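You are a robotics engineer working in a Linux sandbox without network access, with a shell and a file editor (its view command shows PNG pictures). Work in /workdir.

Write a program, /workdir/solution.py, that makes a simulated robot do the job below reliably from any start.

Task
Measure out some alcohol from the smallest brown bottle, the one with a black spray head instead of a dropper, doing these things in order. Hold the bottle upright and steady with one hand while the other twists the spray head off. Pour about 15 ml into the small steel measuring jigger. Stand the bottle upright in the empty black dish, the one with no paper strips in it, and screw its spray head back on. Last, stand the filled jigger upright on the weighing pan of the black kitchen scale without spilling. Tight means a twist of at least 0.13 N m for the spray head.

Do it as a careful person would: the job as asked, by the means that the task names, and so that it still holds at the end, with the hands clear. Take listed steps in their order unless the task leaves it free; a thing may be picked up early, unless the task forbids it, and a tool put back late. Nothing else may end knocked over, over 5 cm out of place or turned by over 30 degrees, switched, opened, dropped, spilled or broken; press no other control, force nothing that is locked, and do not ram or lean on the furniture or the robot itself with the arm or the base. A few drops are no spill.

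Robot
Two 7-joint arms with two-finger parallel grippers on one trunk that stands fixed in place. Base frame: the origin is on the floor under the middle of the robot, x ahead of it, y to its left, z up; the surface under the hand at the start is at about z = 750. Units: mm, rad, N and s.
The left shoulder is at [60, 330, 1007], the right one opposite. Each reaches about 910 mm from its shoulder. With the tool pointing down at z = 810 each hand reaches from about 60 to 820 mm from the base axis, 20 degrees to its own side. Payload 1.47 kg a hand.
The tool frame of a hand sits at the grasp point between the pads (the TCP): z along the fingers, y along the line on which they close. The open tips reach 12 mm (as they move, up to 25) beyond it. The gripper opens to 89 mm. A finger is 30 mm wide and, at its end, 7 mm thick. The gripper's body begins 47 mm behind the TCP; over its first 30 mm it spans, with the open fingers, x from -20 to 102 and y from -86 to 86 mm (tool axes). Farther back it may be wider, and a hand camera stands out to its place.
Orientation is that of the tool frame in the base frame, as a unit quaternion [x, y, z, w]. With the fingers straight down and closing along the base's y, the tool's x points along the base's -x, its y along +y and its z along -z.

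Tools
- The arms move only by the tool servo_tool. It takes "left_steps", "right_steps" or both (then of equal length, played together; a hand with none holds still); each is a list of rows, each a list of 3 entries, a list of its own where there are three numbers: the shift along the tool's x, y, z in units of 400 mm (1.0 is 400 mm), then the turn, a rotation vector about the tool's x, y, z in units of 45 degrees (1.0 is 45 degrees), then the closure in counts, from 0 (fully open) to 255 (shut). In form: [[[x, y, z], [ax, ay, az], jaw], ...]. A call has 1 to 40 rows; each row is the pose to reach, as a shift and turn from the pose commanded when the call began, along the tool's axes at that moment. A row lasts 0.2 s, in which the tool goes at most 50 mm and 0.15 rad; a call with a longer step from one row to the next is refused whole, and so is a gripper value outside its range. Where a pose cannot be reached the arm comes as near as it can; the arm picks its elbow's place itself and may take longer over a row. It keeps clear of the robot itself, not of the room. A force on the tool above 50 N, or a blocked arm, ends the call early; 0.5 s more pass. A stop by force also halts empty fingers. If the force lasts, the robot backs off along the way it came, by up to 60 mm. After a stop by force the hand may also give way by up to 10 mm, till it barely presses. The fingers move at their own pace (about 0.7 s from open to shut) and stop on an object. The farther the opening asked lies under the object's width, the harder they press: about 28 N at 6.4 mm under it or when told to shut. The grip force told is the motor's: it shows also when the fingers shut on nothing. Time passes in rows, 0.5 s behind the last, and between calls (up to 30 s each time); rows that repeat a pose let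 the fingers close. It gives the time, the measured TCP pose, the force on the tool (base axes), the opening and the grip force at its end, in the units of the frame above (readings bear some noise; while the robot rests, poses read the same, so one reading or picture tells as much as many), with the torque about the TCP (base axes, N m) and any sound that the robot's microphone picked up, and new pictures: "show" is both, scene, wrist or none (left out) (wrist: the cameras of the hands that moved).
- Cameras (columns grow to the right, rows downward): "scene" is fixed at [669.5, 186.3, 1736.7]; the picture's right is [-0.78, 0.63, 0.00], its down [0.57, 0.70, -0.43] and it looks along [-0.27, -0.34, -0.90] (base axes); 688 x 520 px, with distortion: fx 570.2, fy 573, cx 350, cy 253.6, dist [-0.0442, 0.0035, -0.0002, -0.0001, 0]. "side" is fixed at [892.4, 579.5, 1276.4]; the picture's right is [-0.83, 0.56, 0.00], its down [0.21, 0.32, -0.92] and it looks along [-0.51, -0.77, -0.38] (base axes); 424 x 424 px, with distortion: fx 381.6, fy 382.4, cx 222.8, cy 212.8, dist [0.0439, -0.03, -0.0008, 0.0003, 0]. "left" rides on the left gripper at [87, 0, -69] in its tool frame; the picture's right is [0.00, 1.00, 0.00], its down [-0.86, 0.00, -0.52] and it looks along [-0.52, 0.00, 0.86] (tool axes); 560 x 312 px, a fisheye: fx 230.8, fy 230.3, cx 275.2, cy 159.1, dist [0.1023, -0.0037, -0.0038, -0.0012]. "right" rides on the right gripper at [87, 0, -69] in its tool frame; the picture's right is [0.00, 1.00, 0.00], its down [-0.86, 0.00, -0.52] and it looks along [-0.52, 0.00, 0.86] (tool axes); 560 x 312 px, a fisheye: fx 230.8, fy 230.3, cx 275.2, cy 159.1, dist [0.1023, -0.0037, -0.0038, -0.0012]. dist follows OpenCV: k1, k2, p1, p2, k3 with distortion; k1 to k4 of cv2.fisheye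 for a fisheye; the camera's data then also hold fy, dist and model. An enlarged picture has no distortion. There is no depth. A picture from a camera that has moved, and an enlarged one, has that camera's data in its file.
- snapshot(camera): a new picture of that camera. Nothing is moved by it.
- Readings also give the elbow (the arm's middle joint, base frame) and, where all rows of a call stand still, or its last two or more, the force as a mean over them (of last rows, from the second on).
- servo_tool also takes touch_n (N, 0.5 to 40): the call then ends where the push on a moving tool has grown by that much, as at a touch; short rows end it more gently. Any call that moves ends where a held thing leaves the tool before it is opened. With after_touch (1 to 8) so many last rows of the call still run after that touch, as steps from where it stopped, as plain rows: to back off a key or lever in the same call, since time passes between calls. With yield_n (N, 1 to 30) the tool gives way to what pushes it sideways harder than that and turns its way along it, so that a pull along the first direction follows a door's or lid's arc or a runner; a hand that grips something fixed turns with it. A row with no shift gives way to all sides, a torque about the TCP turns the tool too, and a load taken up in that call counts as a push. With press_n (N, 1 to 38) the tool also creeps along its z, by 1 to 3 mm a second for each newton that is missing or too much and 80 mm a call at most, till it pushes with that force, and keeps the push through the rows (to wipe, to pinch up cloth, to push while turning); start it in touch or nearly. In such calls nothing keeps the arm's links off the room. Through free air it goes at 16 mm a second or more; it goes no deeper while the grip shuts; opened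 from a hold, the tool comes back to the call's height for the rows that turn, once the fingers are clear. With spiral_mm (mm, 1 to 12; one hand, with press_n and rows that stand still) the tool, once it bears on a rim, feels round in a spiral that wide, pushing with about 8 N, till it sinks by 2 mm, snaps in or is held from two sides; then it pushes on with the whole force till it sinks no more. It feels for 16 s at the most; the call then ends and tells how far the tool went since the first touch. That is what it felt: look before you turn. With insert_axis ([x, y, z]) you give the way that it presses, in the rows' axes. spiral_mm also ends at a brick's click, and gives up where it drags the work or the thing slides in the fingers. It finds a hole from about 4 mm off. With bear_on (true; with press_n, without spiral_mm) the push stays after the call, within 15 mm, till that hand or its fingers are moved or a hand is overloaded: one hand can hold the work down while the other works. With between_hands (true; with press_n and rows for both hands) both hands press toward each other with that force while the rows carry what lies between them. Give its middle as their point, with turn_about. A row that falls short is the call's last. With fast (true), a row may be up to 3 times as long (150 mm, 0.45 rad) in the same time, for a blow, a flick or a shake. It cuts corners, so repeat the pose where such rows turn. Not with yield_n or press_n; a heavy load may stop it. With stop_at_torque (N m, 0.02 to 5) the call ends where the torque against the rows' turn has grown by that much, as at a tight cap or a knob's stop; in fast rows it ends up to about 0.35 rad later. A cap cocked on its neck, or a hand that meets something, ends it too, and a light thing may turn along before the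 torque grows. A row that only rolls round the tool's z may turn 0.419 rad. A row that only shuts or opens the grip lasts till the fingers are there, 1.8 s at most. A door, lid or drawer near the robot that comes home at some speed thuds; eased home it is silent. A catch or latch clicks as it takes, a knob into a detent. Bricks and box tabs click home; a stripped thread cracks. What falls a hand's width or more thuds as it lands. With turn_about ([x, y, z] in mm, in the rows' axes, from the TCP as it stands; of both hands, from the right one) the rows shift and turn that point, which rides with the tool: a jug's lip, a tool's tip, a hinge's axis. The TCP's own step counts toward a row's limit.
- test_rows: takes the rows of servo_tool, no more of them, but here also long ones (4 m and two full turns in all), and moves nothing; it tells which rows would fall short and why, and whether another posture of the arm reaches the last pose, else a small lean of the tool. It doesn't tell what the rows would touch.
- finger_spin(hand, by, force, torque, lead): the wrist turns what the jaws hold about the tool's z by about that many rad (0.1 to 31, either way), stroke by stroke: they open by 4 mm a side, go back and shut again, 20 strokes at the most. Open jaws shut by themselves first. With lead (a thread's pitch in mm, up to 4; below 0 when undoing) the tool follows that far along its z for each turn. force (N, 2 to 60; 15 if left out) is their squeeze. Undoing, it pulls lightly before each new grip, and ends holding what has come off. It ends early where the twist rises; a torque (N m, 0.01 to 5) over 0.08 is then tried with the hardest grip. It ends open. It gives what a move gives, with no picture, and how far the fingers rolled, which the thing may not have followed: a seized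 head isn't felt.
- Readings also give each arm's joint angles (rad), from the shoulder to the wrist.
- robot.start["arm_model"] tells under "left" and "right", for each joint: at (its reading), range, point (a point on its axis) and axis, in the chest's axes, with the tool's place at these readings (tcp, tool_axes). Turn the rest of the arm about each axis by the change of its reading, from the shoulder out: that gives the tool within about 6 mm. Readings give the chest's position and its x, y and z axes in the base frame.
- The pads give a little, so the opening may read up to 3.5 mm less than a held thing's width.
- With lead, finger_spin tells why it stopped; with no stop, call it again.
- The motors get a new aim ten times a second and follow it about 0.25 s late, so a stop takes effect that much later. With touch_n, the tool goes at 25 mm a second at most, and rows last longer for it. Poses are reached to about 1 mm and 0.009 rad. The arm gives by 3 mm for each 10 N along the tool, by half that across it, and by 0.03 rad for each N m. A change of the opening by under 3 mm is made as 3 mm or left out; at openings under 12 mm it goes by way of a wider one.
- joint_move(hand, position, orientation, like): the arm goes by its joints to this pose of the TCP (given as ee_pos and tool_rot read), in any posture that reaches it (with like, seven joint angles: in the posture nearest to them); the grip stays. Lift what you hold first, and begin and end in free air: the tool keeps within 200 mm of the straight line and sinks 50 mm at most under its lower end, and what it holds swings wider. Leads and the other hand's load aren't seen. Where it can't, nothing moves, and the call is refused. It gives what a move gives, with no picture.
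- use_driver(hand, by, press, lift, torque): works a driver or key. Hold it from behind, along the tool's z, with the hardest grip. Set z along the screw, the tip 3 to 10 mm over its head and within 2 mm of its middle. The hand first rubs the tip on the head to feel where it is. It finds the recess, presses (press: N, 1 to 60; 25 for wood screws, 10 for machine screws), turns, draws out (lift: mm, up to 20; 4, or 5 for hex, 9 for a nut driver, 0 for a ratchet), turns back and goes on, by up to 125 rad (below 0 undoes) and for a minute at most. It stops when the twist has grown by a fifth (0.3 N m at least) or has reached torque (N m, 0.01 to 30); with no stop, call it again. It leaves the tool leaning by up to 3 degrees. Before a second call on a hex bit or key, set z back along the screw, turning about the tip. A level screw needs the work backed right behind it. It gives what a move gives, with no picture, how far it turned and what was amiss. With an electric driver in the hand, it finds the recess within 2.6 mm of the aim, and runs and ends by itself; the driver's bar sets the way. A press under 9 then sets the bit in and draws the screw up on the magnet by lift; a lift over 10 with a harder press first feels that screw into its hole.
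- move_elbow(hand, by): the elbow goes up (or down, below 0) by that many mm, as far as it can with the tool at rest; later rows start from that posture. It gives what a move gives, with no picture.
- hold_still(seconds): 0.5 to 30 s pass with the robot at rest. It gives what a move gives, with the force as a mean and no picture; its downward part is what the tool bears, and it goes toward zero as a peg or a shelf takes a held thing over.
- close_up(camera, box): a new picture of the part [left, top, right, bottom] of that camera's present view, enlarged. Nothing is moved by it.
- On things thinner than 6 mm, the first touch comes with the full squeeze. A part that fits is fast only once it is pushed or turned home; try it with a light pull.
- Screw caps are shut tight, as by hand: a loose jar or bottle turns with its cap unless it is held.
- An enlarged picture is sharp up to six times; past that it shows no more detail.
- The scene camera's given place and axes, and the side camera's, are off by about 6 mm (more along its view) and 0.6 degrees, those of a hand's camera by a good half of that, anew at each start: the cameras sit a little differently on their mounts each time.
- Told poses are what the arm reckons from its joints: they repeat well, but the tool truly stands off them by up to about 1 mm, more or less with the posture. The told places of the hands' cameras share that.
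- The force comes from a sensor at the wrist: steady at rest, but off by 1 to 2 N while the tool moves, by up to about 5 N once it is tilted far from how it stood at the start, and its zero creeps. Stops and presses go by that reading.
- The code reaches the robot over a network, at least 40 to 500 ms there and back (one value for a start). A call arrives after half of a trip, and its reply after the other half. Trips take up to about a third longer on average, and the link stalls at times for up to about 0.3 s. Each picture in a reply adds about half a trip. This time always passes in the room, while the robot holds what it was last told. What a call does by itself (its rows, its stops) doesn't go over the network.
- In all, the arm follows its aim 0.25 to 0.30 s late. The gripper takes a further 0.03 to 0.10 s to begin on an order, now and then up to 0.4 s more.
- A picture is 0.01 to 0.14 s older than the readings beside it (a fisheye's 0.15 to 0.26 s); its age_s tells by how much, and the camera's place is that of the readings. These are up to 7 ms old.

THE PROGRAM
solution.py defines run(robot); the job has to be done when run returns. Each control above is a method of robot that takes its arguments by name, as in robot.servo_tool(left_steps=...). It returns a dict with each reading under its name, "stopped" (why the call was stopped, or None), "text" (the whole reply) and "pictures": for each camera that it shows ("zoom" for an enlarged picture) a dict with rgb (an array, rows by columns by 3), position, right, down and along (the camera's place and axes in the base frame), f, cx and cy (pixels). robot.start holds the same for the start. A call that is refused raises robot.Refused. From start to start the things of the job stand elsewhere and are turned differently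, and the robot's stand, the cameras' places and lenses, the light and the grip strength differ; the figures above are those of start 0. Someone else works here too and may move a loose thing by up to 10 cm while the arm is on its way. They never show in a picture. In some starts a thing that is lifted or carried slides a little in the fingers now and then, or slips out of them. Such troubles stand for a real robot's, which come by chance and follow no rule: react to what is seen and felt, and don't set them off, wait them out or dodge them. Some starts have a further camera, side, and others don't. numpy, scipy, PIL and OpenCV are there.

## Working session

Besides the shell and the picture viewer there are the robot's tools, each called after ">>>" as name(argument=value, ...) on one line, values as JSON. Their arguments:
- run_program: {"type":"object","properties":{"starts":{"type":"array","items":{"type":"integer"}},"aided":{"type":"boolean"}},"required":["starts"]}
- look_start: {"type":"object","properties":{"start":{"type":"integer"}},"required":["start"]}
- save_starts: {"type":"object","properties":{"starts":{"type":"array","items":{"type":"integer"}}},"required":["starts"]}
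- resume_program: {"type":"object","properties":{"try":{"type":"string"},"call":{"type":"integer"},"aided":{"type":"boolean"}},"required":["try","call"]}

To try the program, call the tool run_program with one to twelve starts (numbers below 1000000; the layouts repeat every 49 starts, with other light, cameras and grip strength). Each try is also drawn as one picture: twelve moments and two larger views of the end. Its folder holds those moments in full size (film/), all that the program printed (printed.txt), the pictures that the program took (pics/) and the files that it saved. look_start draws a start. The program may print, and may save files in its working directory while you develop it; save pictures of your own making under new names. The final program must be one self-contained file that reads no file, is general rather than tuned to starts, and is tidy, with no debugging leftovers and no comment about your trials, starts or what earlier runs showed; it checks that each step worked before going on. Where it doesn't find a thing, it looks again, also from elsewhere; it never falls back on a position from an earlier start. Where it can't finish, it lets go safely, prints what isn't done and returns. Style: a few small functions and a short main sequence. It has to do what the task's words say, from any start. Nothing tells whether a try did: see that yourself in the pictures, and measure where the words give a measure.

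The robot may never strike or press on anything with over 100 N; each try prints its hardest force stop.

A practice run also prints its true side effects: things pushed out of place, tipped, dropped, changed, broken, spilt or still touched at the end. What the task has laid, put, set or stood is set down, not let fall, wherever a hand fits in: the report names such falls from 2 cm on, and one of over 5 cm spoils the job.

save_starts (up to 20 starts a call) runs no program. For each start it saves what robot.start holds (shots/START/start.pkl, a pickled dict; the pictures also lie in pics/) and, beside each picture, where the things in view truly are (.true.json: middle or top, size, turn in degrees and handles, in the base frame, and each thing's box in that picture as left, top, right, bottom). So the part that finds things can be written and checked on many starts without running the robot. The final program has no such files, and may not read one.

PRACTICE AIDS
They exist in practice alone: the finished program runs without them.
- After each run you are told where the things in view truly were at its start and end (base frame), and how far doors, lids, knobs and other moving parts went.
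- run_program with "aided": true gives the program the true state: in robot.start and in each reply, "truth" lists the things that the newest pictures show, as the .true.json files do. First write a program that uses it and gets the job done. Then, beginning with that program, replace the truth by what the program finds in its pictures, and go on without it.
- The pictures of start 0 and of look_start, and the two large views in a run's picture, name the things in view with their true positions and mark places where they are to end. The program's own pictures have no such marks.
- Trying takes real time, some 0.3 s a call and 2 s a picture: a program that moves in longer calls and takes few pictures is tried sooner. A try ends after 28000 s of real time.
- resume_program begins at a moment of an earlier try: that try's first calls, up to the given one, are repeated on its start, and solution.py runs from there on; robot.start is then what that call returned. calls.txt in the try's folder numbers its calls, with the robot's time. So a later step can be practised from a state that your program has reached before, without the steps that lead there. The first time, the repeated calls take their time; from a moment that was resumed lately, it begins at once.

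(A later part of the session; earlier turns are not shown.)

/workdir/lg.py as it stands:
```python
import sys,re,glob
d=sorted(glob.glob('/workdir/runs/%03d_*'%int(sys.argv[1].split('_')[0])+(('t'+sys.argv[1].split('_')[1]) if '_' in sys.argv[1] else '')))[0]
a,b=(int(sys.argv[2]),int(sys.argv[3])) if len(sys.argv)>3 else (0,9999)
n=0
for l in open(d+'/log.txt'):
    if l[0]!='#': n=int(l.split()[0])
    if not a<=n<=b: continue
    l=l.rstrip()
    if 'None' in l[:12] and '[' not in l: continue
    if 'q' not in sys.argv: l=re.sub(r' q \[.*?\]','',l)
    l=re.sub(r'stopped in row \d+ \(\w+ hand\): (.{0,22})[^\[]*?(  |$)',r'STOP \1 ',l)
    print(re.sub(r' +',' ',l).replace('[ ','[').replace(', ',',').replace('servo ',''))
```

>>> run_program(starts=[49,50,51,52,53,55,61,68,82,85,87,88], aided=true)

```text
start 49: the program ran to its end; ended at 379 s after 208 calls; force stops 0; side effects: none; picture: runs/054_start49/film.png
truly, at the start (base frame, mm): spray bottle middle [725.0, -194.0, 790.0], turned -50.0 degrees; jigger middle [768.0, -117.0, 793.0], turned 130.0 degrees; empty dish middle [425.0, -166.0, 765.0], turned -12.0 degrees; kitchen scale pan top [388.0, 80.0, 768.0], turned -90.0 degrees; kitchen scale tare button middle [284.0, 25.0, 769.0], slid to -0.0 (shut 0.0, open 2.0); kitchen scale middle [370.0, 80.0, 759.0], turned -90.0 degrees; spray button middle [725.0, -194.0, 854.0], slid to -0.0 (shut 0.0, open 4.0); spray head middle [725.0, -194.0, 801.0], turned -50.0 degrees
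truly, at the end (base frame, mm): spray bottle middle [427.0, -168.0, 795.0], turned -75.0 degrees; jigger middle [384.0, 78.0, 811.0], turned 180.0 degrees; empty dish middle [425.0, -166.0, 765.0], turned -12.0 degrees; kitchen scale pan top [388.0, 80.0, 768.0], turned -90.0 degrees; ink pad middle [560.0, 625.0, 758.0], turned -90.0 degrees; rubber stamp middle [495.0, 735.0, 789.0], turned -90.0 degrees; metal sheet middle [629.0, -538.0, 751.0], turned -93.0 degrees; used glove middle [591.0, 348.0, 764.0]; spray button middle [427.0, -168.0, 859.0], slid to -0.0 (shut 0.0, open 4.0); candle jar middle [689.0, -451.0, 798.0], turned -20.0 degrees; spray head middle [427.0, -168.0, 806.0], turned -15.0 degrees; dial middle [520.0, 825.0, 798.0], turned to 0.0 degrees (shut 0.0, open 355.0); scent menu middle [620.0, 347.0, 751.0], turned -88.0 degrees
truly, parts that move: kitchen scale tare button slides from 0 (shut) to 2 (open) mm: -0 at the start, -0 to -0 on the way, -0 at the end; spray button slides from 0 (shut) to 4 (open) mm: -0 at the start, -0 to -0 on the way, -0 at the end; dial turns from 0 (shut) to 355 (open) degrees: 0 at the start, 0 to 0 on the way, 0 at the end

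start 50: the program ran to its end; ended at 281 s after 154 calls; force stops 0; side effects: none; picture: runs/054_start50/film.png
truly, at the start (base frame, mm): spray bottle middle [775.0, -144.0, 790.0], turned -50.0 degrees; jigger middle [773.0, 97.0, 793.0], turned -90.0 degrees; empty dish middle [465.0, -346.0, 765.0], turned -38.0 degrees; kitchen scale pan top [438.0, 130.0, 768.0], turned -90.0 degrees; kitchen scale tare button middle [334.0, 75.0, 769.0], slid to -0.0 (shut 0.0, open 2.0); kitchen scale middle [420.0, 130.0, 759.0], turned -90.0 degrees
truly, at the end (base frame, mm): spray bottle middle [472.0, -357.0, 795.0], turned -77.0 degrees; jigger middle [500.0, -78.0, 793.0], turned -127.0 degrees; empty dish middle [465.0, -346.0, 765.0], turned -38.0 degrees; kitchen scale pan top [438.0, 130.0, 768.0], turned -90.0 degrees; spray head middle [407.0, -511.0, 761.0], turned 131.0 degrees; spray button middle [367.0, -546.0, 761.0], slid to -0.0 (shut 0.0, open 4.0); ink pad middle [610.0, 675.0, 758.0], turned -90.0 degrees; used glove middle [641.0, 398.0, 764.0]; rubber stamp middle [545.0, 785.0, 789.0], turned -90.0 degrees; metal sheet middle [679.0, -488.0, 751.0], turned -93.0 degrees
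truly, parts that move: kitchen scale tare button slides from 0 (shut) to 2 (open) mm: -0 at the start, -0 to -0 on the way, -0 at the end; spray button slides from 0 (shut) to 4 (open) mm: -0 at the start, -0 to -0 on the way, -0 at the end
Not done: screwing the spray head on; standing 15 ml on the scale (the left hand could not go where it should).

start 51: the program ran to its end; ended at 378 s after 208 calls; force stops 0; side effects: none; picture: runs/054_start51/film.png
truly, at the start (base frame, mm): spray bottle middle [725.0, -144.0, 790.0], turned -50.0 degrees; jigger middle [723.0, 98.0, 793.0], turned -90.0 degrees; empty dish middle [260.0, -138.0, 765.0], turned -125.0 degrees; kitchen scale pan top [388.0, 130.0, 768.0], turned -90.0 degrees; kitchen scale middle [370.0, 130.0, 759.0], turned -90.0 degrees; kitchen scale tare button middle [284.0, 75.0, 769.0], slid to -0.0 (shut 0.0, open 2.0); record card middle [598.0, 114.0, 751.0], turned -88.0 degrees; paper straw middle [611.0, 279.0, 756.0], turned 177.0 degrees
truly, at the end (base frame, mm): spray bottle middle [259.0, -138.0, 795.0], turned -79.0 degrees; jigger middle [388.0, 125.0, 811.0], turned -110.0 degrees; empty dish middle [260.0, -138.0, 765.0], turned -125.0 degrees; kitchen scale pan top [388.0, 130.0, 768.0], turned -90.0 degrees; ink pad middle [560.0, 675.0, 758.0], turned -90.0 degrees; used glove middle [591.0, 398.0, 764.0]; metal sheet middle [629.0, -488.0, 751.0], turned -93.0 degrees; rubber stamp middle [495.0, 785.0, 789.0], turned -90.0 degrees; scent menu middle [620.0, 397.0, 751.0], turned -88.0 degrees; candle jar middle [689.0, -401.0, 798.0], turned -20.0 degrees
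truly, parts that move: kitchen scale tare button slides from 0 (shut) to 2 (open) mm: -0 at the start, -0 to -0 on the way, -0 at the end; spray button slides from 0 (shut) to 4 (open) mm: -0 at the start, -0 to -0 on the way, -0 at the end

start 52: the program ran to its end; ended at 167 s after 72 calls; force stops 0; side effects: none; picture: runs/054_start52/film.png
truly, at the start (base frame, mm): spray bottle middle [775.0, -94.0, 790.0], turned -50.0 degrees; jigger middle [851.0, -11.0, 793.0], turned -1.0 degrees; empty dish middle [390.0, -209.0, 765.0], turned -6.0 degrees; kitchen scale pan top [438.0, 180.0, 768.0], turned -90.0 degrees; kitchen scale tare button middle [334.0, 125.0, 769.0], slid to -0.0 (shut 0.0, open 2.0); kitchen scale middle [420.0, 180.0, 759.0], turned -90.0 degrees; spray button middle [775.0, -94.0, 854.0], slid to -0.0 (shut 0.0, open 4.0); spray head middle [775.0, -94.0, 801.0], turned -50.0 degrees
truly, at the end (base frame, mm): spray bottle middle [775.0, -94.0, 790.0], turned -50.0 degrees; jigger middle [501.0, -50.0, 793.0], turned 7.0 degrees; empty dish middle [390.0, -209.0, 765.0], turned -6.0 degrees; kitchen scale pan top [438.0, 180.0, 768.0], turned -90.0 degrees; used glove middle [641.0, 448.0, 764.0]; ink pad middle [610.0, 725.0, 758.0], turned -90.0 degrees; scent menu middle [670.0, 447.0, 751.0], turned -88.0 degrees
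truly, parts that move: kitchen scale tare button slides from 0 (shut) to 2 (open) mm: -0 at the start, -0 to -0 on the way, -0 at the end; spray button slides from 0 (shut) to 4 (open) mm: -0 at the start, -0 to -0 on the way, -0 at the end
Not done: twisting the spray head off; pouring and standing the bottle in the dish; screwing the spray head on; standing 15 ml on the scale (cannot find the bottle again).

start 53: the program ran to its end; ended at 650 s after 276 calls; force stops 0; side effects: none; picture: runs/054_start53/film.png
truly, at the start (base frame, mm): spray bottle middle [725.0, -94.0, 790.0], turned -50.0 degrees; jigger middle [721.0, -33.0, 793.0], turned -88.0 degrees; empty dish middle [393.0, -8.0, 765.0], turned -30.0 degrees; kitchen scale pan top [388.0, 180.0, 768.0], turned -90.0 degrees; kitchen scale middle [370.0, 180.0, 759.0], turned -90.0 degrees; kitchen scale tare button middle [284.0, 125.0, 769.0], slid to -0.0 (shut 0.0, open 2.0); record card middle [598.0, 164.0, 751.0], turned -88.0 degrees; paper straw middle [611.0, 329.0, 756.0], turned 177.0 degrees; instruction card middle [635.0, 313.0, 752.0], turned -90.0 degrees; scent menu middle [640.0, 320.0, 751.0], turned -91.0 degrees; paper straw middle [695.0, 66.0, 754.0], turned -92.0 degrees; metal sheet middle [633.0, 374.0, 750.0], turned -89.0 degrees; spray button middle [725.0, -94.0, 854.0], slid to -0.0 (shut 0.0, open 4.0)
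truly, at the end (base frame, mm): spray bottle middle [392.0, -11.0, 795.0], turned -34.0 degrees; jigger middle [391.0, 175.0, 811.0], turned 30.0 degrees; empty dish middle [393.0, -8.0, 765.0], turned -30.0 degrees; kitchen scale pan top [388.0, 180.0, 768.0], turned -90.0 degrees; used glove middle [591.0, 448.0, 764.0]; scent menu middle [620.0, 447.0, 751.0], turned -88.0 degrees; ink pad middle [560.0, 725.0, 758.0], turned -90.0 degrees; metal sheet middle [629.0, -438.0, 751.0], turned -93.0 degrees; metal sheet middle [633.0, 374.0, 750.0], turned -89.0 degrees; paper straw middle [611.0, 329.0, 756.0], turned 177.0 degrees
truly, parts that move: kitchen scale tare button slides from 0 (shut) to 2 (open) mm: -0 at the start, -0 to -0 on the way, -0 at the end; spray button slides from 0 (shut) to 4 (open) mm: -0 at the start, -0 to -0 on the way, -0 at the end

start 55: the program ran to its end; ended at 414 s after 202 calls; force stops 0; side effects: none; picture: runs/054_start55/film.png
truly, at the start (base frame, mm): spray bottle middle [775.0, -144.0, 790.0], turned -50.0 degrees; jigger middle [801.0, -62.0, 793.0], turned 117.0 degrees; empty dish middle [396.0, -191.0, 765.0], turned 6.0 degrees; kitchen scale pan top [438.0, 130.0, 768.0], turned -90.0 degrees; kitchen scale tare button middle [334.0, 75.0, 769.0], slid to -0.0 (shut 0.0, open 2.0); kitchen scale middle [420.0, 130.0, 759.0], turned -90.0 degrees; spray button middle [775.0, -144.0, 854.0], slid to -0.0 (shut 0.0, open 4.0); spray head middle [775.0, -144.0, 801.0], turned -50.0 degrees
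truly, at the end (base frame, mm): spray bottle middle [397.0, -194.0, 795.0], turned -107.0 degrees; jigger middle [433.0, 129.0, 811.0], turned 126.0 degrees; empty dish middle [396.0, -191.0, 765.0], turned 6.0 degrees; kitchen scale pan top [438.0, 130.0, 768.0], turned -90.0 degrees; spray button middle [397.0, -194.0, 859.0], slid to -0.0 (shut 0.0, open 4.0); spray head middle [397.0, -194.0, 806.0], turned -45.0 degrees; ink pad middle [610.0, 675.0, 758.0], turned -90.0 degrees; used glove middle [641.0, 398.0, 764.0]; rubber stamp middle [545.0, 785.0, 789.0], turned -90.0 degrees; metal sheet middle [679.0, -488.0, 751.0], turned -93.0 degrees
truly, parts that move: kitchen scale tare button slides from 0 (shut) to 2 (open) mm: -0 at the start, -0 to -0 on the way, -0 at the end; spray button slides from 0 (shut) to 4 (open) mm: -0 at the start, -0 to -0 on the way, -0 at the end

start 61: the program ran to its end; ended at 407 s after 208 calls; force stops 0; side effects: none; picture: runs/054_start61/film.png
truly, at the start (base frame, mm): spray bottle middle [725.0, -94.0, 790.0], turned -50.0 degrees; jigger middle [723.0, 148.0, 793.0], turned -90.0 degrees; empty dish middle [274.0, -96.0, 765.0], turned 161.0 degrees; kitchen scale pan top [388.0, 180.0, 768.0], turned -90.0 degrees; kitchen scale tare button middle [284.0, 125.0, 769.0], slid to -0.0 (shut 0.0, open 2.0); kitchen scale middle [370.0, 180.0, 759.0], turned -90.0 degrees; spray button middle [725.0, -94.0, 854.0], slid to -0.0 (shut 0.0, open 4.0); spray head middle [725.0, -94.0, 801.0], turned -50.0 degrees; record card middle [598.0, 164.0, 751.0], turned -88.0 degrees; candle jar middle [689.0, -351.0, 798.0], turned -20.0 degrees; scent strip middle [733.0, -249.0, 783.0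], turned -120.0 degrees
truly, at the end (base frame, mm): spray bottle middle [270.0, -98.0, 795.0], turned -135.0 degrees; jigger middle [385.0, 177.0, 811.0], turned -121.0 degrees; empty dish middle [274.0, -96.0, 765.0], turned 161.0 degrees; kitchen scale pan top [388.0, 180.0, 768.0], turned -90.0 degrees; used glove middle [591.0, 448.0, 764.0]; scent menu middle [620.0, 447.0, 751.0], turned -88.0 degrees; ink pad middle [560.0, 725.0, 758.0], turned -90.0 degrees; metal sheet middle [629.0, -438.0, 751.0], turned -93.0 degrees; metal sheet middle [633.0, 374.0, 750.0], turned -89.0 degrees; paper straw middle [611.0, 329.0, 756.0], turned 177.0 degrees
truly, parts that move: kitchen scale tare button slides from 0 (shut) to 2 (open) mm: -0 at the start, -0 to -0 on the way, -0 at the end; spray button slides from 0 (shut) to 4 (open) mm: -0 at the start, -0 to -0 on the way, -0 at the end

start 68: the program ran to its end; ended at 434 s after 216 calls; force stops 0; side effects: none; picture: runs/054_start68/film.png
truly, at the start (base frame, mm): spray bottle middle [725.0, -44.0, 790.0], turned -50.0 degrees; jigger middle [755.0, 65.0, 793.0], turned -2.0 degrees; empty dish middle [253.0, -188.0, 765.0], turned -37.0 degrees; kitchen scale pan top [388.0, 230.0, 768.0], turned -90.0 degrees; kitchen scale middle [370.0, 230.0, 759.0], turned -90.0 degrees; kitchen scale tare button middle [284.0, 175.0, 769.0], slid to -0.0 (shut 0.0, open 2.0); record card middle [598.0, 214.0, 751.0], turned -88.0 degrees; paper straw middle [611.0, 379.0, 756.0], turned 177.0 degrees; instruction card middle [635.0, 363.0, 752.0], turned -90.0 degrees; scent menu middle [640.0, 370.0, 751.0], turned -91.0 degrees; paper straw middle [695.0, 116.0, 754.0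], turned -92.0 degrees
truly, at the end (base frame, mm): spray bottle middle [249.0, -189.0, 795.0], turned -130.0 degrees; jigger middle [385.0, 230.0, 811.0], turned -15.0 degrees; empty dish middle [253.0, -188.0, 765.0], turned -37.0 degrees; kitchen scale pan top [388.0, 230.0, 768.0], turned -90.0 degrees; used glove middle [591.0, 498.0, 764.0]; scent menu middle [620.0, 497.0, 751.0], turned -88.0 degrees; paper straw middle [611.0, 379.0, 756.0], turned 177.0 degrees; metal sheet middle [633.0, 424.0, 750.0], turned -89.0 degrees; spray button middle [249.0, -189.0, 859.0], slid to -0.0 (shut 0.0, open 4.0); metal sheet middle [629.0, -388.0, 751.0], turned -93.0 degrees; kitchen scale middle [370.0, 230.0, 759.0], turned -90.0 degrees; instruction card middle [635.0, 363.0, 752.0], turned -90.0 degrees; scent menu middle [640.0, 370.0, 751.0], turned -91.0 degrees
truly, parts that move: kitchen scale tare button slides from 0 (shut) to 2 (open) mm: -0 at the start, -0 to -0 on the way, -0 at the end; spray button slides from 0 (shut) to 4 (open) mm: -0 at the start, -0 to -0 on the way, -0 at the end

start 82: the program ran to its end; ended at 432 s after 216 calls; force stops 0; side effects: none; picture: runs/054_start82/film.png
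truly, at the start (base frame, mm): spray bottle middle [725.0, -194.0, 790.0], turned -50.0 degrees; jigger middle [701.0, 66.0, 793.0], turned 67.0 degrees; empty dish middle [251.0, -135.0, 765.0], turned 86.0 degrees; kitchen scale pan top [388.0, 80.0, 768.0], turned -90.0 degrees; kitchen scale middle [370.0, 80.0, 759.0], turned -90.0 degrees; kitchen scale tare button middle [284.0, 25.0, 769.0], slid to -0.0 (shut 0.0, open 2.0)
truly, at the end (base frame, mm): spray bottle middle [256.0, -138.0, 795.0], turned -117.0 degrees; jigger middle [385.0, 80.0, 811.0], turned 29.0 degrees; empty dish middle [251.0, -135.0, 765.0], turned 86.0 degrees; kitchen scale pan top [388.0, 80.0, 768.0], turned -90.0 degrees; ink pad middle [560.0, 625.0, 758.0], turned -90.0 degrees; rubber stamp middle [495.0, 735.0, 789.0], turned -90.0 degrees; metal sheet middle [629.0, -538.0, 751.0], turned -93.0 degrees; used glove middle [591.0, 348.0, 764.0]; candle jar middle [689.0, -451.0, 798.0], turned -20.0 degrees; dial middle [520.0, 825.0, 798.0], turned to 0.0 degrees (shut 0.0, open 355.0); scent menu middle [620.0, 347.0, 751.0], turned -88.0 degrees
truly, parts that move: kitchen scale tare button slides from 0 (shut) to 2 (open) mm: -0 at the start, -0 to -0 on the way, -0 at the end; spray button slides from 0 (shut) to 4 (open) mm: -0 at the start, -0 to -0 on the way, -0 at the end; dial turns from 0 (shut) to 355 (open) degrees: 0 at the start, 0 to 0 on the way, 0 at the end

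start 85: the program ran to its end; ended at 254 s after 134 calls; force stops 0; side effects: none; picture: runs/054_start85/film.png
truly, at the start (base frame, mm): spray bottle middle [725.0, -144.0, 790.0], turned -50.0 degrees; jigger middle [723.0, 97.0, 793.0], turned -90.0 degrees; empty dish middle [317.0, -275.0, 765.0], turned 64.0 degrees; kitchen scale pan top [388.0, 130.0, 768.0], turned -90.0 degrees; kitchen scale middle [370.0, 130.0, 759.0], turned -90.0 degrees; kitchen scale tare button middle [284.0, 75.0, 769.0], slid to -0.0 (shut 0.0, open 2.0)
truly, at the end (base frame, mm): spray bottle middle [467.0, 3.0, 790.0], turned -66.0 degrees; jigger middle [512.0, -60.0, 793.0], turned -126.0 degrees; empty dish middle [317.0, -275.0, 765.0], turned 64.0 degrees; kitchen scale pan top [388.0, 130.0, 768.0], turned -90.0 degrees; record card middle [598.0, 114.0, 751.0], turned -88.0 degrees; kitchen scale middle [370.0, 130.0, 759.0], turned -90.0 degrees; kitchen scale tare button middle [284.0, 75.0, 769.0], slid to -0.0 (shut 0.0, open 2.0); paper straw middle [695.0, 16.0, 754.0], turned -92.0 degrees; wipe sachet middle [759.0, 17.0, 751.0], turned 172.0 degrees; spray head middle [410.0, -513.0, 761.0], turned -50.0 degrees; spray button middle [370.0, -547.0, 761.0], slid to -0.0 (shut 0.0, open 4.0); instruction card middle [635.0, 263.0, 752.0], turned -90.0 degrees; crumpled tissue middle [790.0, 97.0, 763.0]; paper straw middle [611.0, 279.0, 756.0], turned 177.0 degrees; scent menu middle [640.0, 270.0, 751.0], turned -91.0 degrees; scent strip middle [732.0, 241.0, 752.0], turned 95.0 degrees
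truly, parts that move: kitchen scale tare button slides from 0 (shut) to 2 (open) mm: -0 at the start, -0 to -0 on the way, -0 at the end; spray button slides from 0 (shut) to 4 (open) mm: -0 at the start, -0 to -0 on the way, -0 at the end
Not done: pouring and standing the bottle in the dish; screwing the spray head on; standing 15 ml on the scale (the left hand could not go where it should).

start 87: the program ran to its end; ended at 454 s after 235 calls; force stops 0; side effects: none; picture: runs/054_start87/film.png
truly, at the start (base frame, mm): spray bottle middle [725.0, -144.0, 790.0], turned -50.0 degrees; jigger middle [711.0, 126.0, 793.0], turned 25.0 degrees; empty dish middle [238.0, -113.0, 765.0], turned 178.0 degrees; kitchen scale pan top [388.0, 130.0, 768.0], turned -90.0 degrees; kitchen scale middle [370.0, 130.0, 759.0], turned -90.0 degrees; kitchen scale tare button middle [284.0, 75.0, 769.0], slid to -0.0 (shut 0.0, open 2.0); record card middle [598.0, 114.0, 751.0], turned -88.0 degrees
truly, at the end (base frame, mm): spray bottle middle [243.0, -113.0, 795.0], turned -101.0 degrees; jigger middle [386.0, 130.0, 811.0], turned 59.0 degrees; empty dish middle [238.0, -113.0, 765.0], turned 178.0 degrees; kitchen scale pan top [388.0, 130.0, 768.0], turned -90.0 degrees; ink pad middle [560.0, 675.0, 758.0], turned -90.0 degrees; used glove middle [591.0, 398.0, 764.0]; metal sheet middle [629.0, -488.0, 751.0], turned -93.0 degrees; rubber stamp middle [495.0, 785.0, 789.0], turned -90.0 degrees; scent menu middle [620.0, 397.0, 751.0], turned -88.0 degrees; candle jar middle [689.0, -401.0, 798.0], turned -20.0 degrees
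truly, parts that move: kitchen scale tare button slides from 0 (shut) to 2 (open) mm: -0 at the start, -0 to -0 on the way, -0 at the end; spray button slides from 0 (shut) to 4 (open) mm: -0 at the start, -0 to -0 on the way, -0 at the end

start 88: the program ran to its end; ended at 366 s after 204 calls; force stops 0; side effects: none; picture: runs/054_start88/film.png
truly, at the start (base frame, mm): spray bottle middle [775.0, -144.0, 790.0], turned -50.0 degrees; jigger middle [803.0, -36.0, 793.0], turned 153.0 degrees; empty dish middle [310.0, -160.0, 765.0], turned 78.0 degrees; kitchen scale pan top [438.0, 130.0, 768.0], turned -90.0 degrees; kitchen scale tare button middle [334.0, 75.0, 769.0], slid to -0.0 (shut 0.0, open 2.0); kitchen scale middle [420.0, 130.0, 759.0], turned -90.0 degrees
truly, at the end (base frame, mm): spray bottle middle [312.0, -160.0, 795.0], turned -21.0 degrees; jigger middle [433.0, 129.0, 811.0], turned -162.0 degrees; empty dish middle [310.0, -160.0, 765.0], turned 78.0 degrees; kitchen scale pan top [438.0, 130.0, 768.0], turned -90.0 degrees; ink pad middle [610.0, 675.0, 758.0], turned -90.0 degrees; used glove middle [641.0, 398.0, 764.0]; spray button middle [312.0, -160.0, 859.0], slid to -0.0 (shut 0.0, open 4.0); rubber stamp middle [545.0, 785.0, 789.0], turned -90.0 degrees; metal sheet middle [679.0, -488.0, 751.0], turned -93.0 degrees
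truly, parts that move: kitchen scale tare button slides from 0 (shut) to 2 (open) mm: -0 at the start, -0 to -0 on the way, -0 at the end; spray button slides from 0 (shut) to 4 (open) mm: -0 at the start, -0 to -0 on the way, -0 at the end
```

```bash
cd /workdir; python ev.py 54; python lg.py 54_50 128 146 q | cut -c1-220; echo; python lg.py 54_85 84 128 q | cut -c1-220
```

```text
49 | slid(0.90,-2.0) final 15.67 | pour 79 [10.7, 12.0, 13.4, 15.3] turned 361.20
50 | slid(0.81,-2.0) 138: row 30 (left hand): the arm was blocked (hand on  139: row 18 (left hand): the arm was blocked (hand on  FAILED the left hand could not go where it should | pour 79 [8.4, 10.3, 12.7, 14.2] turned 
51 | slid(0.91,-1.4) final 14.54 | pour 79 [9.3, 11.3, 12.7, 14.2] turned 362.74
52 | 38:search bottle 38:search fallen bottle 43:search bottle 43:search fallen bottle 48:search bottle 48:search fallen bottle 52:search bottle 52:search fallen bottle 60:search bottle 60:search fallen bottle 66:search bottle 66:search fallen bottle 70:search bottle 70:search fallen bottle FAILED cannot find the bottle again | pour  [] turned 
53 | slid(0.92,-3.3) 147:LOSS 147:heard 167:search fallen head 177:LOSS 177:heard 184:search fallen head final 14.17 | pour 78 [9.0, 10.3, 13.1, 14.2] turned 501.97
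55 | slid(0.90,-1.0) final 15.67 | pour 79 [11.3, 11.3, 13.1, 14.5] turned 361.98
61 | slid(0.88,-0.3) final 14.54 | pour 79 [10.0, 11.0, 13.4, 14.2] turned 364.65
68 | slid(0.89,-0.4) final 14.92 | pour 79 [10.0, 11.3, 12.4, 14.2] turned 362.22
82 | slid(0.90,-1.0) final 14.17 | pour 79 [9.7, 11.7, 13.8, 14.5] turned 361.48
85 | slid(0.86,-0.7) FAILED the left hand could not go where it should | pour 81 [0.0, 0.9, 0.2, 1.7] turned 
87 | slid(0.89,-6.3) slid(0.88,-1.3) final 15.29 | pour 79 [10.7, 11.3, 13.1, 14.5] turned 362.51
88 | slid(0.88,0.3) final 15.67 | pour 79 [11.0, 11.3, 13.4, 14.9] turned 361.97
128 None l close head[414,-509,1019,25,73]
# level 0.79 [497.8 -80.3 752.1] 54.50 0.79 v41
# pour 87 12.72
129 221.8 l [486.7 -42.8 861.6 -74.2 94.1] F [-0.1 -0.5 -0.9] Tz -0.01 w 36.4 q [0.8 0.5 -0. 1.7 -0. 1. -0.5] bottle[487,-43,826,79,-32]
130 222.9 l [486.7 -43. 861.5 -74.2 94.1] F [0. -0.5 -1.1] Tz -0.01 w 36.4 q [0.8 0.5 -0. 1.7 -0. 1. -0.5] head[413,-509,1019,25,73]
# level 0.83 [497.8 -80.3 751.4] 56.50 0.85 v42
# pour 79 14.17
132 226.2 l [493.9 -67.5 911.8 -74.4 15.1] F [0.2 -0.9 0. ] Tz 0.0 w 36.4 q [0.1 0.3 0.4 2.2 2.1 0.8 -2.7] bottle[497,-73,869,0,-64] head[414,-508,1019,25,73]
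# bring bottle 0.82 [472.7 -171.4 935.3 -92.9 45. ] -74.35 | true [497,-73,869,0,-64]
133 229.3 l [472.5 -171.2 935.4 -93.1 44.9] F [-0.2 -0.4 -0.3] Tz 0.0 w 36.4 q [0.5 0.4 0.3 1.9 0.9 0.6 -1.6] bottle[474,-176,885,30,-81] head[413,-509,1019,25,73]
134 None l close head[414,-509,1019,25,73]
# fine dish 0.87 [462.6 -347.4 750. 0. ] | true [465,-346,750,0,-38] v43
135 231.8 l [463.4 -339.7 937.1 -92.8 15.1] F [-0.2 -0.5 0.3] Tz 0.01 w 36.4 q [0.5 0.9 0.7 1.4 1.5 0.4 -2.3] bottle[465,-346,895,0,-83] head[413,-509,1019,25,73]
136 234.0 l [462.7 -339.6 842.3 -92.9 15.2] F [-0.2 -0.6 0.1] Tz 0.01 w 36.4 q [0.5 1.1 0.7 1.3 1.6 0.4 -2.5] bottle[464,-346,800,0,-83] head[414,-508,1019,25,73]
# probe dish 0.28 [457.8 -376.2 750. 0. ] [462.6 -347.4 750. 0. ] | true [465,-346,750,0,-38] v44
138 240.8 l [467.3 -348.9 812.9 -92.9 13.4] F [-0.2 -1.2 0.4] Tz 0.02 w 36.0 q [0.5 1.2 0.7 1.3 1.6 0.5 -2.6] STOP the arm was blocked (h the left wrist leant on something,up to 52 N hardest press of base,trunk or arm so
139 245.0 l [469.6 -350.2 815.1 -92.6 12.7] F [0.1 -0.8 -0.1] Tz -0.02 w 36.0 q [0.5 1.2 0.7 1.2 1.6 0.5 -2.6] STOP the arm was blocked (h the left wrist leant on something,up to 59 N hardest press of base,trunk or arm s
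# probe dish 0.30 [465. -349.2 750. 0. ] [462.6 -347.4 750. 0. ] | true [465,-346,750,0,-38] v45
141 246.5 l [468.9 -350. 815.8 -92.7 12.5] F [-0.1 -0.5 1.1] Tz 0.01 w 54.4 q [0.5 1.2 0.7 1.2 1.6 0.5 -2.6] the left wrist leant on something,up to 7 N hardest press of base,trunk or arm so far stops so far bottle[472,-
142 247.7 l [465.2 -343.4 807.6 -92.6 14.5] F [0.1 -0.9 0.7] Tz -0.02 w 54.4 q [0.5 1.2 0.7 1.3 1.6 0.5 -2.6] the left wrist leant on something,up to 22 N hardest press of base,trunk or arm so far stops so far jigger[500
# FAILED the left hand could not go where it should
143 254.4 r [399.9 -520.6 980.5 39.7 65.1] F [0.1 -0.2 -0.4] Tz 0.03 w 21.6 q [-0. -0.4 -0.6 2.4 0.2 1. -1.4] the left wrist leant on something,up to 20 N hardest press of base,trunk or arm so far stops so far jigger[500
144 261.0 r [399.5 -519.7 860.9 39.8 65.1] F [0.2 -0.3 -0.6] Tz 0.04 w 21.6 q [0.1 -0.2 -0.8 2.6 0.5 0.7 -1.8] the left wrist leant on something,up to 19 N hardest press of base,trunk or arm so far stops so far head[413,
145 264.0 r [400.3 -520.1 824.1 39.8 65.1] F [-0.1 -0.2 0.6] Tz 0.02 w 21.6 q [0.1 -0. -0.8 2.6 0.7 0.6 -2. ] STOP the force on the tool jigger[500,-80,750,1,-127] head[414,-509,743,25,73]
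146 265.4 r [400.3 -520.1 824.1 39.8 65.1] F [-0.2 -0.1 -0.4] Tz 0.02 w 60.0 q [0.1 -0. -0.8 2.6 0.7 0.6 -2. ] hardest press of base,trunk or arm so far stops so far head[407,-511,746,90,131]

84 175.6 r [410.5 -138.5 847.1 -108.8 90. ] F [0.1 0.2 0.3] Tz 0.0 w 32.0 q [0.3 -0. 0.2 2.5 0. 0.7 2.4]
85 177.1 r [410.9 -138.6 847.1 -108.8 90. ] F [1.7 -0.5 0.3] Tz 0.0 w 21.6 q [0.3 -0. 0.2 2.5 0. 0.7 2.4]
86 179.8 r [410.1 -138.8 846.9 -39.3 90.3] F [-1.1 -1. 0.6] Tz 0.0 w 21.6 q [0.4 -0. 0.1 2.5 0. 0.7 1.2] bottle[412,-140,751,0,-100] head[412,-140,764,0,-40]
87 182.5 r [410.4 -138.5 858.9 -39.3 90.1] F [-0.1 -0.1 0.4] Tz -0.01 w 21.6 q [0.4 -0.1 0.1 2.5 0. 0.8 1.2] bottle[411,-141,751,0,-100] head[412,-140,776,0,-40]
88 187.0 r [410.2 -139.2 992.8 -73.7 89.9] F [0.2 -0.4 0.1] Tz 0.0 w 21.6 q [0.3 -0.3 0.2 2.2 0. 1.2 1.7] head[411,-141,910,0,-74]
89 191.2 r joint [400. -519.9 1100.5 39.7 65. ] F [-0.1 -0.2 0.2] Tz 0.0 w 21.6 q [0.2 -0.6 -0.7 2.1 0.1 1.3 -1.2] head[415,-508,1022,25,39]
90 195.8 l [408.3 -131.8 934.2 -74. 15. ] F [0.4 -0.1 -1. ] Tz -0.05 w 37.2 q [-1.4 -0.2 2.2 2.4 2.4 0.9 -2.6] bottle[411,-140,891,0,-100] head[415,-508,1021,25,39]
# bring bottle 0.90 [413.5 88.2 930.3 -56.5 45. ] -73.99 | true [411,-140,891,0,-100]
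91 199.1 l [413. 88.4 929.4 -56.5 44.9] F [0. -0.2 -1.2] Tz 0.0 w 37.2 q [-1.3 0.6 2.1 2.5 2. -0.3 -2.5] bottle[417,83,875,30,-86]
# fine jigger 0.92 [510.4 -58. 750. 0. ] | true [511,-60,750,0,-126] v24
93 201.3 l [471.6 0.3 905.6 -56.8 59.8] F [0. -0.4 -1.1] Tz 0.0 w 37.2 q [-0.4 0.8 1.4 1.9 2. -0.8 -2.6] bottle[474,-3,851,45,-91]
# slid 0.86 [0. 0. -0.7] v25
# fine jigger 0.67 [510.7 -58.3 750. 0. ] | true [511,-60,750,0,-126] v26
96 204.4 l [489.4 -26.4 867.6 -56.4 74.1] F [0.2 0.1 -0.8] Tz -0.02 w 37.2 q [0. 1. 1.3 1.4 2.1 -1.1 -2.8] bottle[491,-28,816,59,-100]
# level 0.94 [511. -59.7 752.4] 31.00 0.88 v27
# pour 59 0.00
98 205.8 l [489.9 -26.7 865.6 -56.4 76.2] F [0.4 0. -1.1] Tz -0.02 w 37.2 q [0.1 1.1 1.3 1.4 2.1 -1.2 -2.8] bottle[491,-28,815,61,-101]
# level 0.94 [511. -59.4 752.1] 31.00 0.88 v28
# pour 61 0.00
100 207.2 l [489.1 -26.3 864. -56.4 77.9] F [-0.2 -0.4 -1.4] Tz 0.0 w 37.2 q [0.1 1.1 1.3 1.3 2.1 -1.2 -2.8] bottle[490,-27,814,63,-103]
# level 0.95 [510.7 -60.1 751.8] 30.50 0.87 v29
# pour 63 0.00
102 208.8 l [489.7 -25.1 862.9 -56.5 80. ] F [0.1 -0.3 -1.3] Tz -0.01 w 37.2 q [0.1 1.1 1.2 1.3 2.1 -1.3 -2.9] bottle[491,-26,814,65,-105]
# level 0.96 [511. -59.4 751.7] 30.50 0.83 v30
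# pour 65 0.00
104 210.3 l [489.7 -26.7 862. -56.5 82.1] F [0.2 0.2 -1.1] Tz -0.02 w 37.2 q [0.2 1.1 1.2 1.2 2.1 -1.3 -2.9] bottle[490,-27,814,67,-108]
# level 0.93 [511.1 -60. 752. ] 31.00 0.87 v31
# pour 67 0.00
106 211.7 l [489.2 -26.1 861.8 -57. 83.9] F [0.4 -0.1 -1.5] Tz -0.02 w 37.2 q [0.2 1.2 1.2 1.1 2.1 -1.4 -2.9] bottle[490,-26,815,69,-110]
107 None l close bottle[489,-27,815,69,-110]
# level 0.91 [510.3 -60.4 751.1] 31.50 0.84 v32
# pour 69 0.00
108 213.3 l [489.5 -25.7 860.9 -56.1 86. ] F [0.7 0.3 -1.3] Tz -0.03 w 37.2 q [0.3 1.2 1.2 1. 2.1 -1.4 -2.9] bottle[490,-26,815,71,-112]
# level 0.91 [511. -60. 752.] 31.00 0.84 v33
# pour 71 0.00
110 214.9 l [489.5 -26.1 860.8 -56.5 88. ] F [0.3 0.2 -1.2] Tz -0.02 w 37.2 q [0.3 1.2 1.2 0.9 2.1 -1.5 -3. ] bottle[489,-26,816,73,-115]
# level 0.94 [510.7 -60. 751.3] 31.00 0.84 v34
# pour 73 0.00
112 216.4 l [489.6 -26.7 860.5 -56.5 90. ] F [0.3 0. -1. ] Tz -0.02 w 37.2 q [0.4 1.3 1.2 0.8 2.1 -1.5 -3. ] bottle[489,-26,816,75,-118]
# level 0.93 [511.1 -59.7 751.4] 30.50 0.84 v35
# pour 75 0.00
114 218.2 l [488.4 -25.9 860.8 -56.8 91.7] F [0. 0.1 -1.7] Tz -0.02 w 37.2 q [0.4 1.3 1.3 0.7 1.9 -1.6 -3.1] bottle[488,-25,818,77,-121]
# level 0.93 [511.1 -59.8 751.2] 30.50 0.55 v36
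# pour 77 0.00
116 219.6 l [488.1 -25. 860.8 -56.9 92.1] F [0.4 -0.2 -1.4] Tz -0.02 w 37.2 q [0.4 1.3 1.3 0.7 1.9 -1.7 -3.1] left hand out of reach,approached as far as the arm can bottle[488,-24,818,77,-122]
# level 0.90 [510.7 -60. 751.3] 34.50 0.74 v37
# pour 79 0.93
118 221.1 l [486.8 -24.6 861.3 -56.9 92.1] F [0.1 -0.1 -1.7] Tz -0.02 w 37.2 q [0.4 1.3 1.3 0.7 1.9 -1.6 -3. ] left hand out of reach,approached as far as the arm can bottle[487,-24,819,77,-122]
119 None l close bottle[487,-24,818,77,-122]
# level 0.90 [511. -59.7 751. ] 33.00 0.54 v38
# pour 80 0.23
120 222.5 l [485.3 -23.5 860.6 -56.4 92.6] F [0. 0.1 -1.3] Tz -0.02 w 37.2 q [0.4 1.3 1.3 0.7 1.9 -1.7 -3. ] left hand out of reach,approached as far as the arm can bottle[485,-23,818,78,-122]
# level 0.89 [511. -60. 751.2] 36.00 0.64 v39
# pour 81 1.66
122 223.9 l [483.9 -23.1 860.2 -56.4 93.1] F [0.2 -0.2 -1.3] Tz -0.02 w 37.2 q [0.4 1.3 1.3 0.7 1.9 -1.7 -3. ] left hand out of reach,approached as far as the arm can bottle[484,-22,818,78,-123]
# FAILED the left hand could not go where it should
123 230.6 r [399.3 -520.1 980.7 39.8 64.9] F [0.1 0.2 -0.1] Tz -0.01 w 21.6 q [0.2 -0.5 -0.8 2.4 0.1 1. -1.3] head[415,-508,902,25,39]
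124 237.3 r [400. -519.8 861.3 39.6 65. ] F [-0.2 0. -0.3] Tz 0.0 w 21.6 q [0.4 -0.3 -1.1 2.6 0.3 0.6 -1.6] head[415,-508,782,25,39]
125 240.3 r [400.3 -520.4 823.8 40.1 65. ] F [0.1 0.1 -0.1] Tz -0.02 w 21.6 q [0.7 -0.1 -1.3 2.6 0.6 0.6 -1.9] STOP the force on the tool head[415,-508,745,25,39]
126 241.8 r [400.3 -520.4 823.8 40.2 64.9] F [-0.1 -0.1 0. ] Tz -0.01 w 59.7 q [0.7 -0.1 -1.3 2.6 0.6 0.6 -1.9] head[410,-513,749,90,-50]
127 244.7 r [401.3 -520.2 1010.3 40. 64.8] F [0.3 0. -0.1] Tz 0.01 w 60.0 q [0.1 -0.5 -0.7 2.4 0.1 1. -1.3]
128 246.2 r [401.3 -520.3 1010.2 40. 64.8] F [0.2 0.1 0. ] Tz 0.01 w 88.7 q [0.1 -0.5 -0.7 2.4 0.1 1. -1.3]
```

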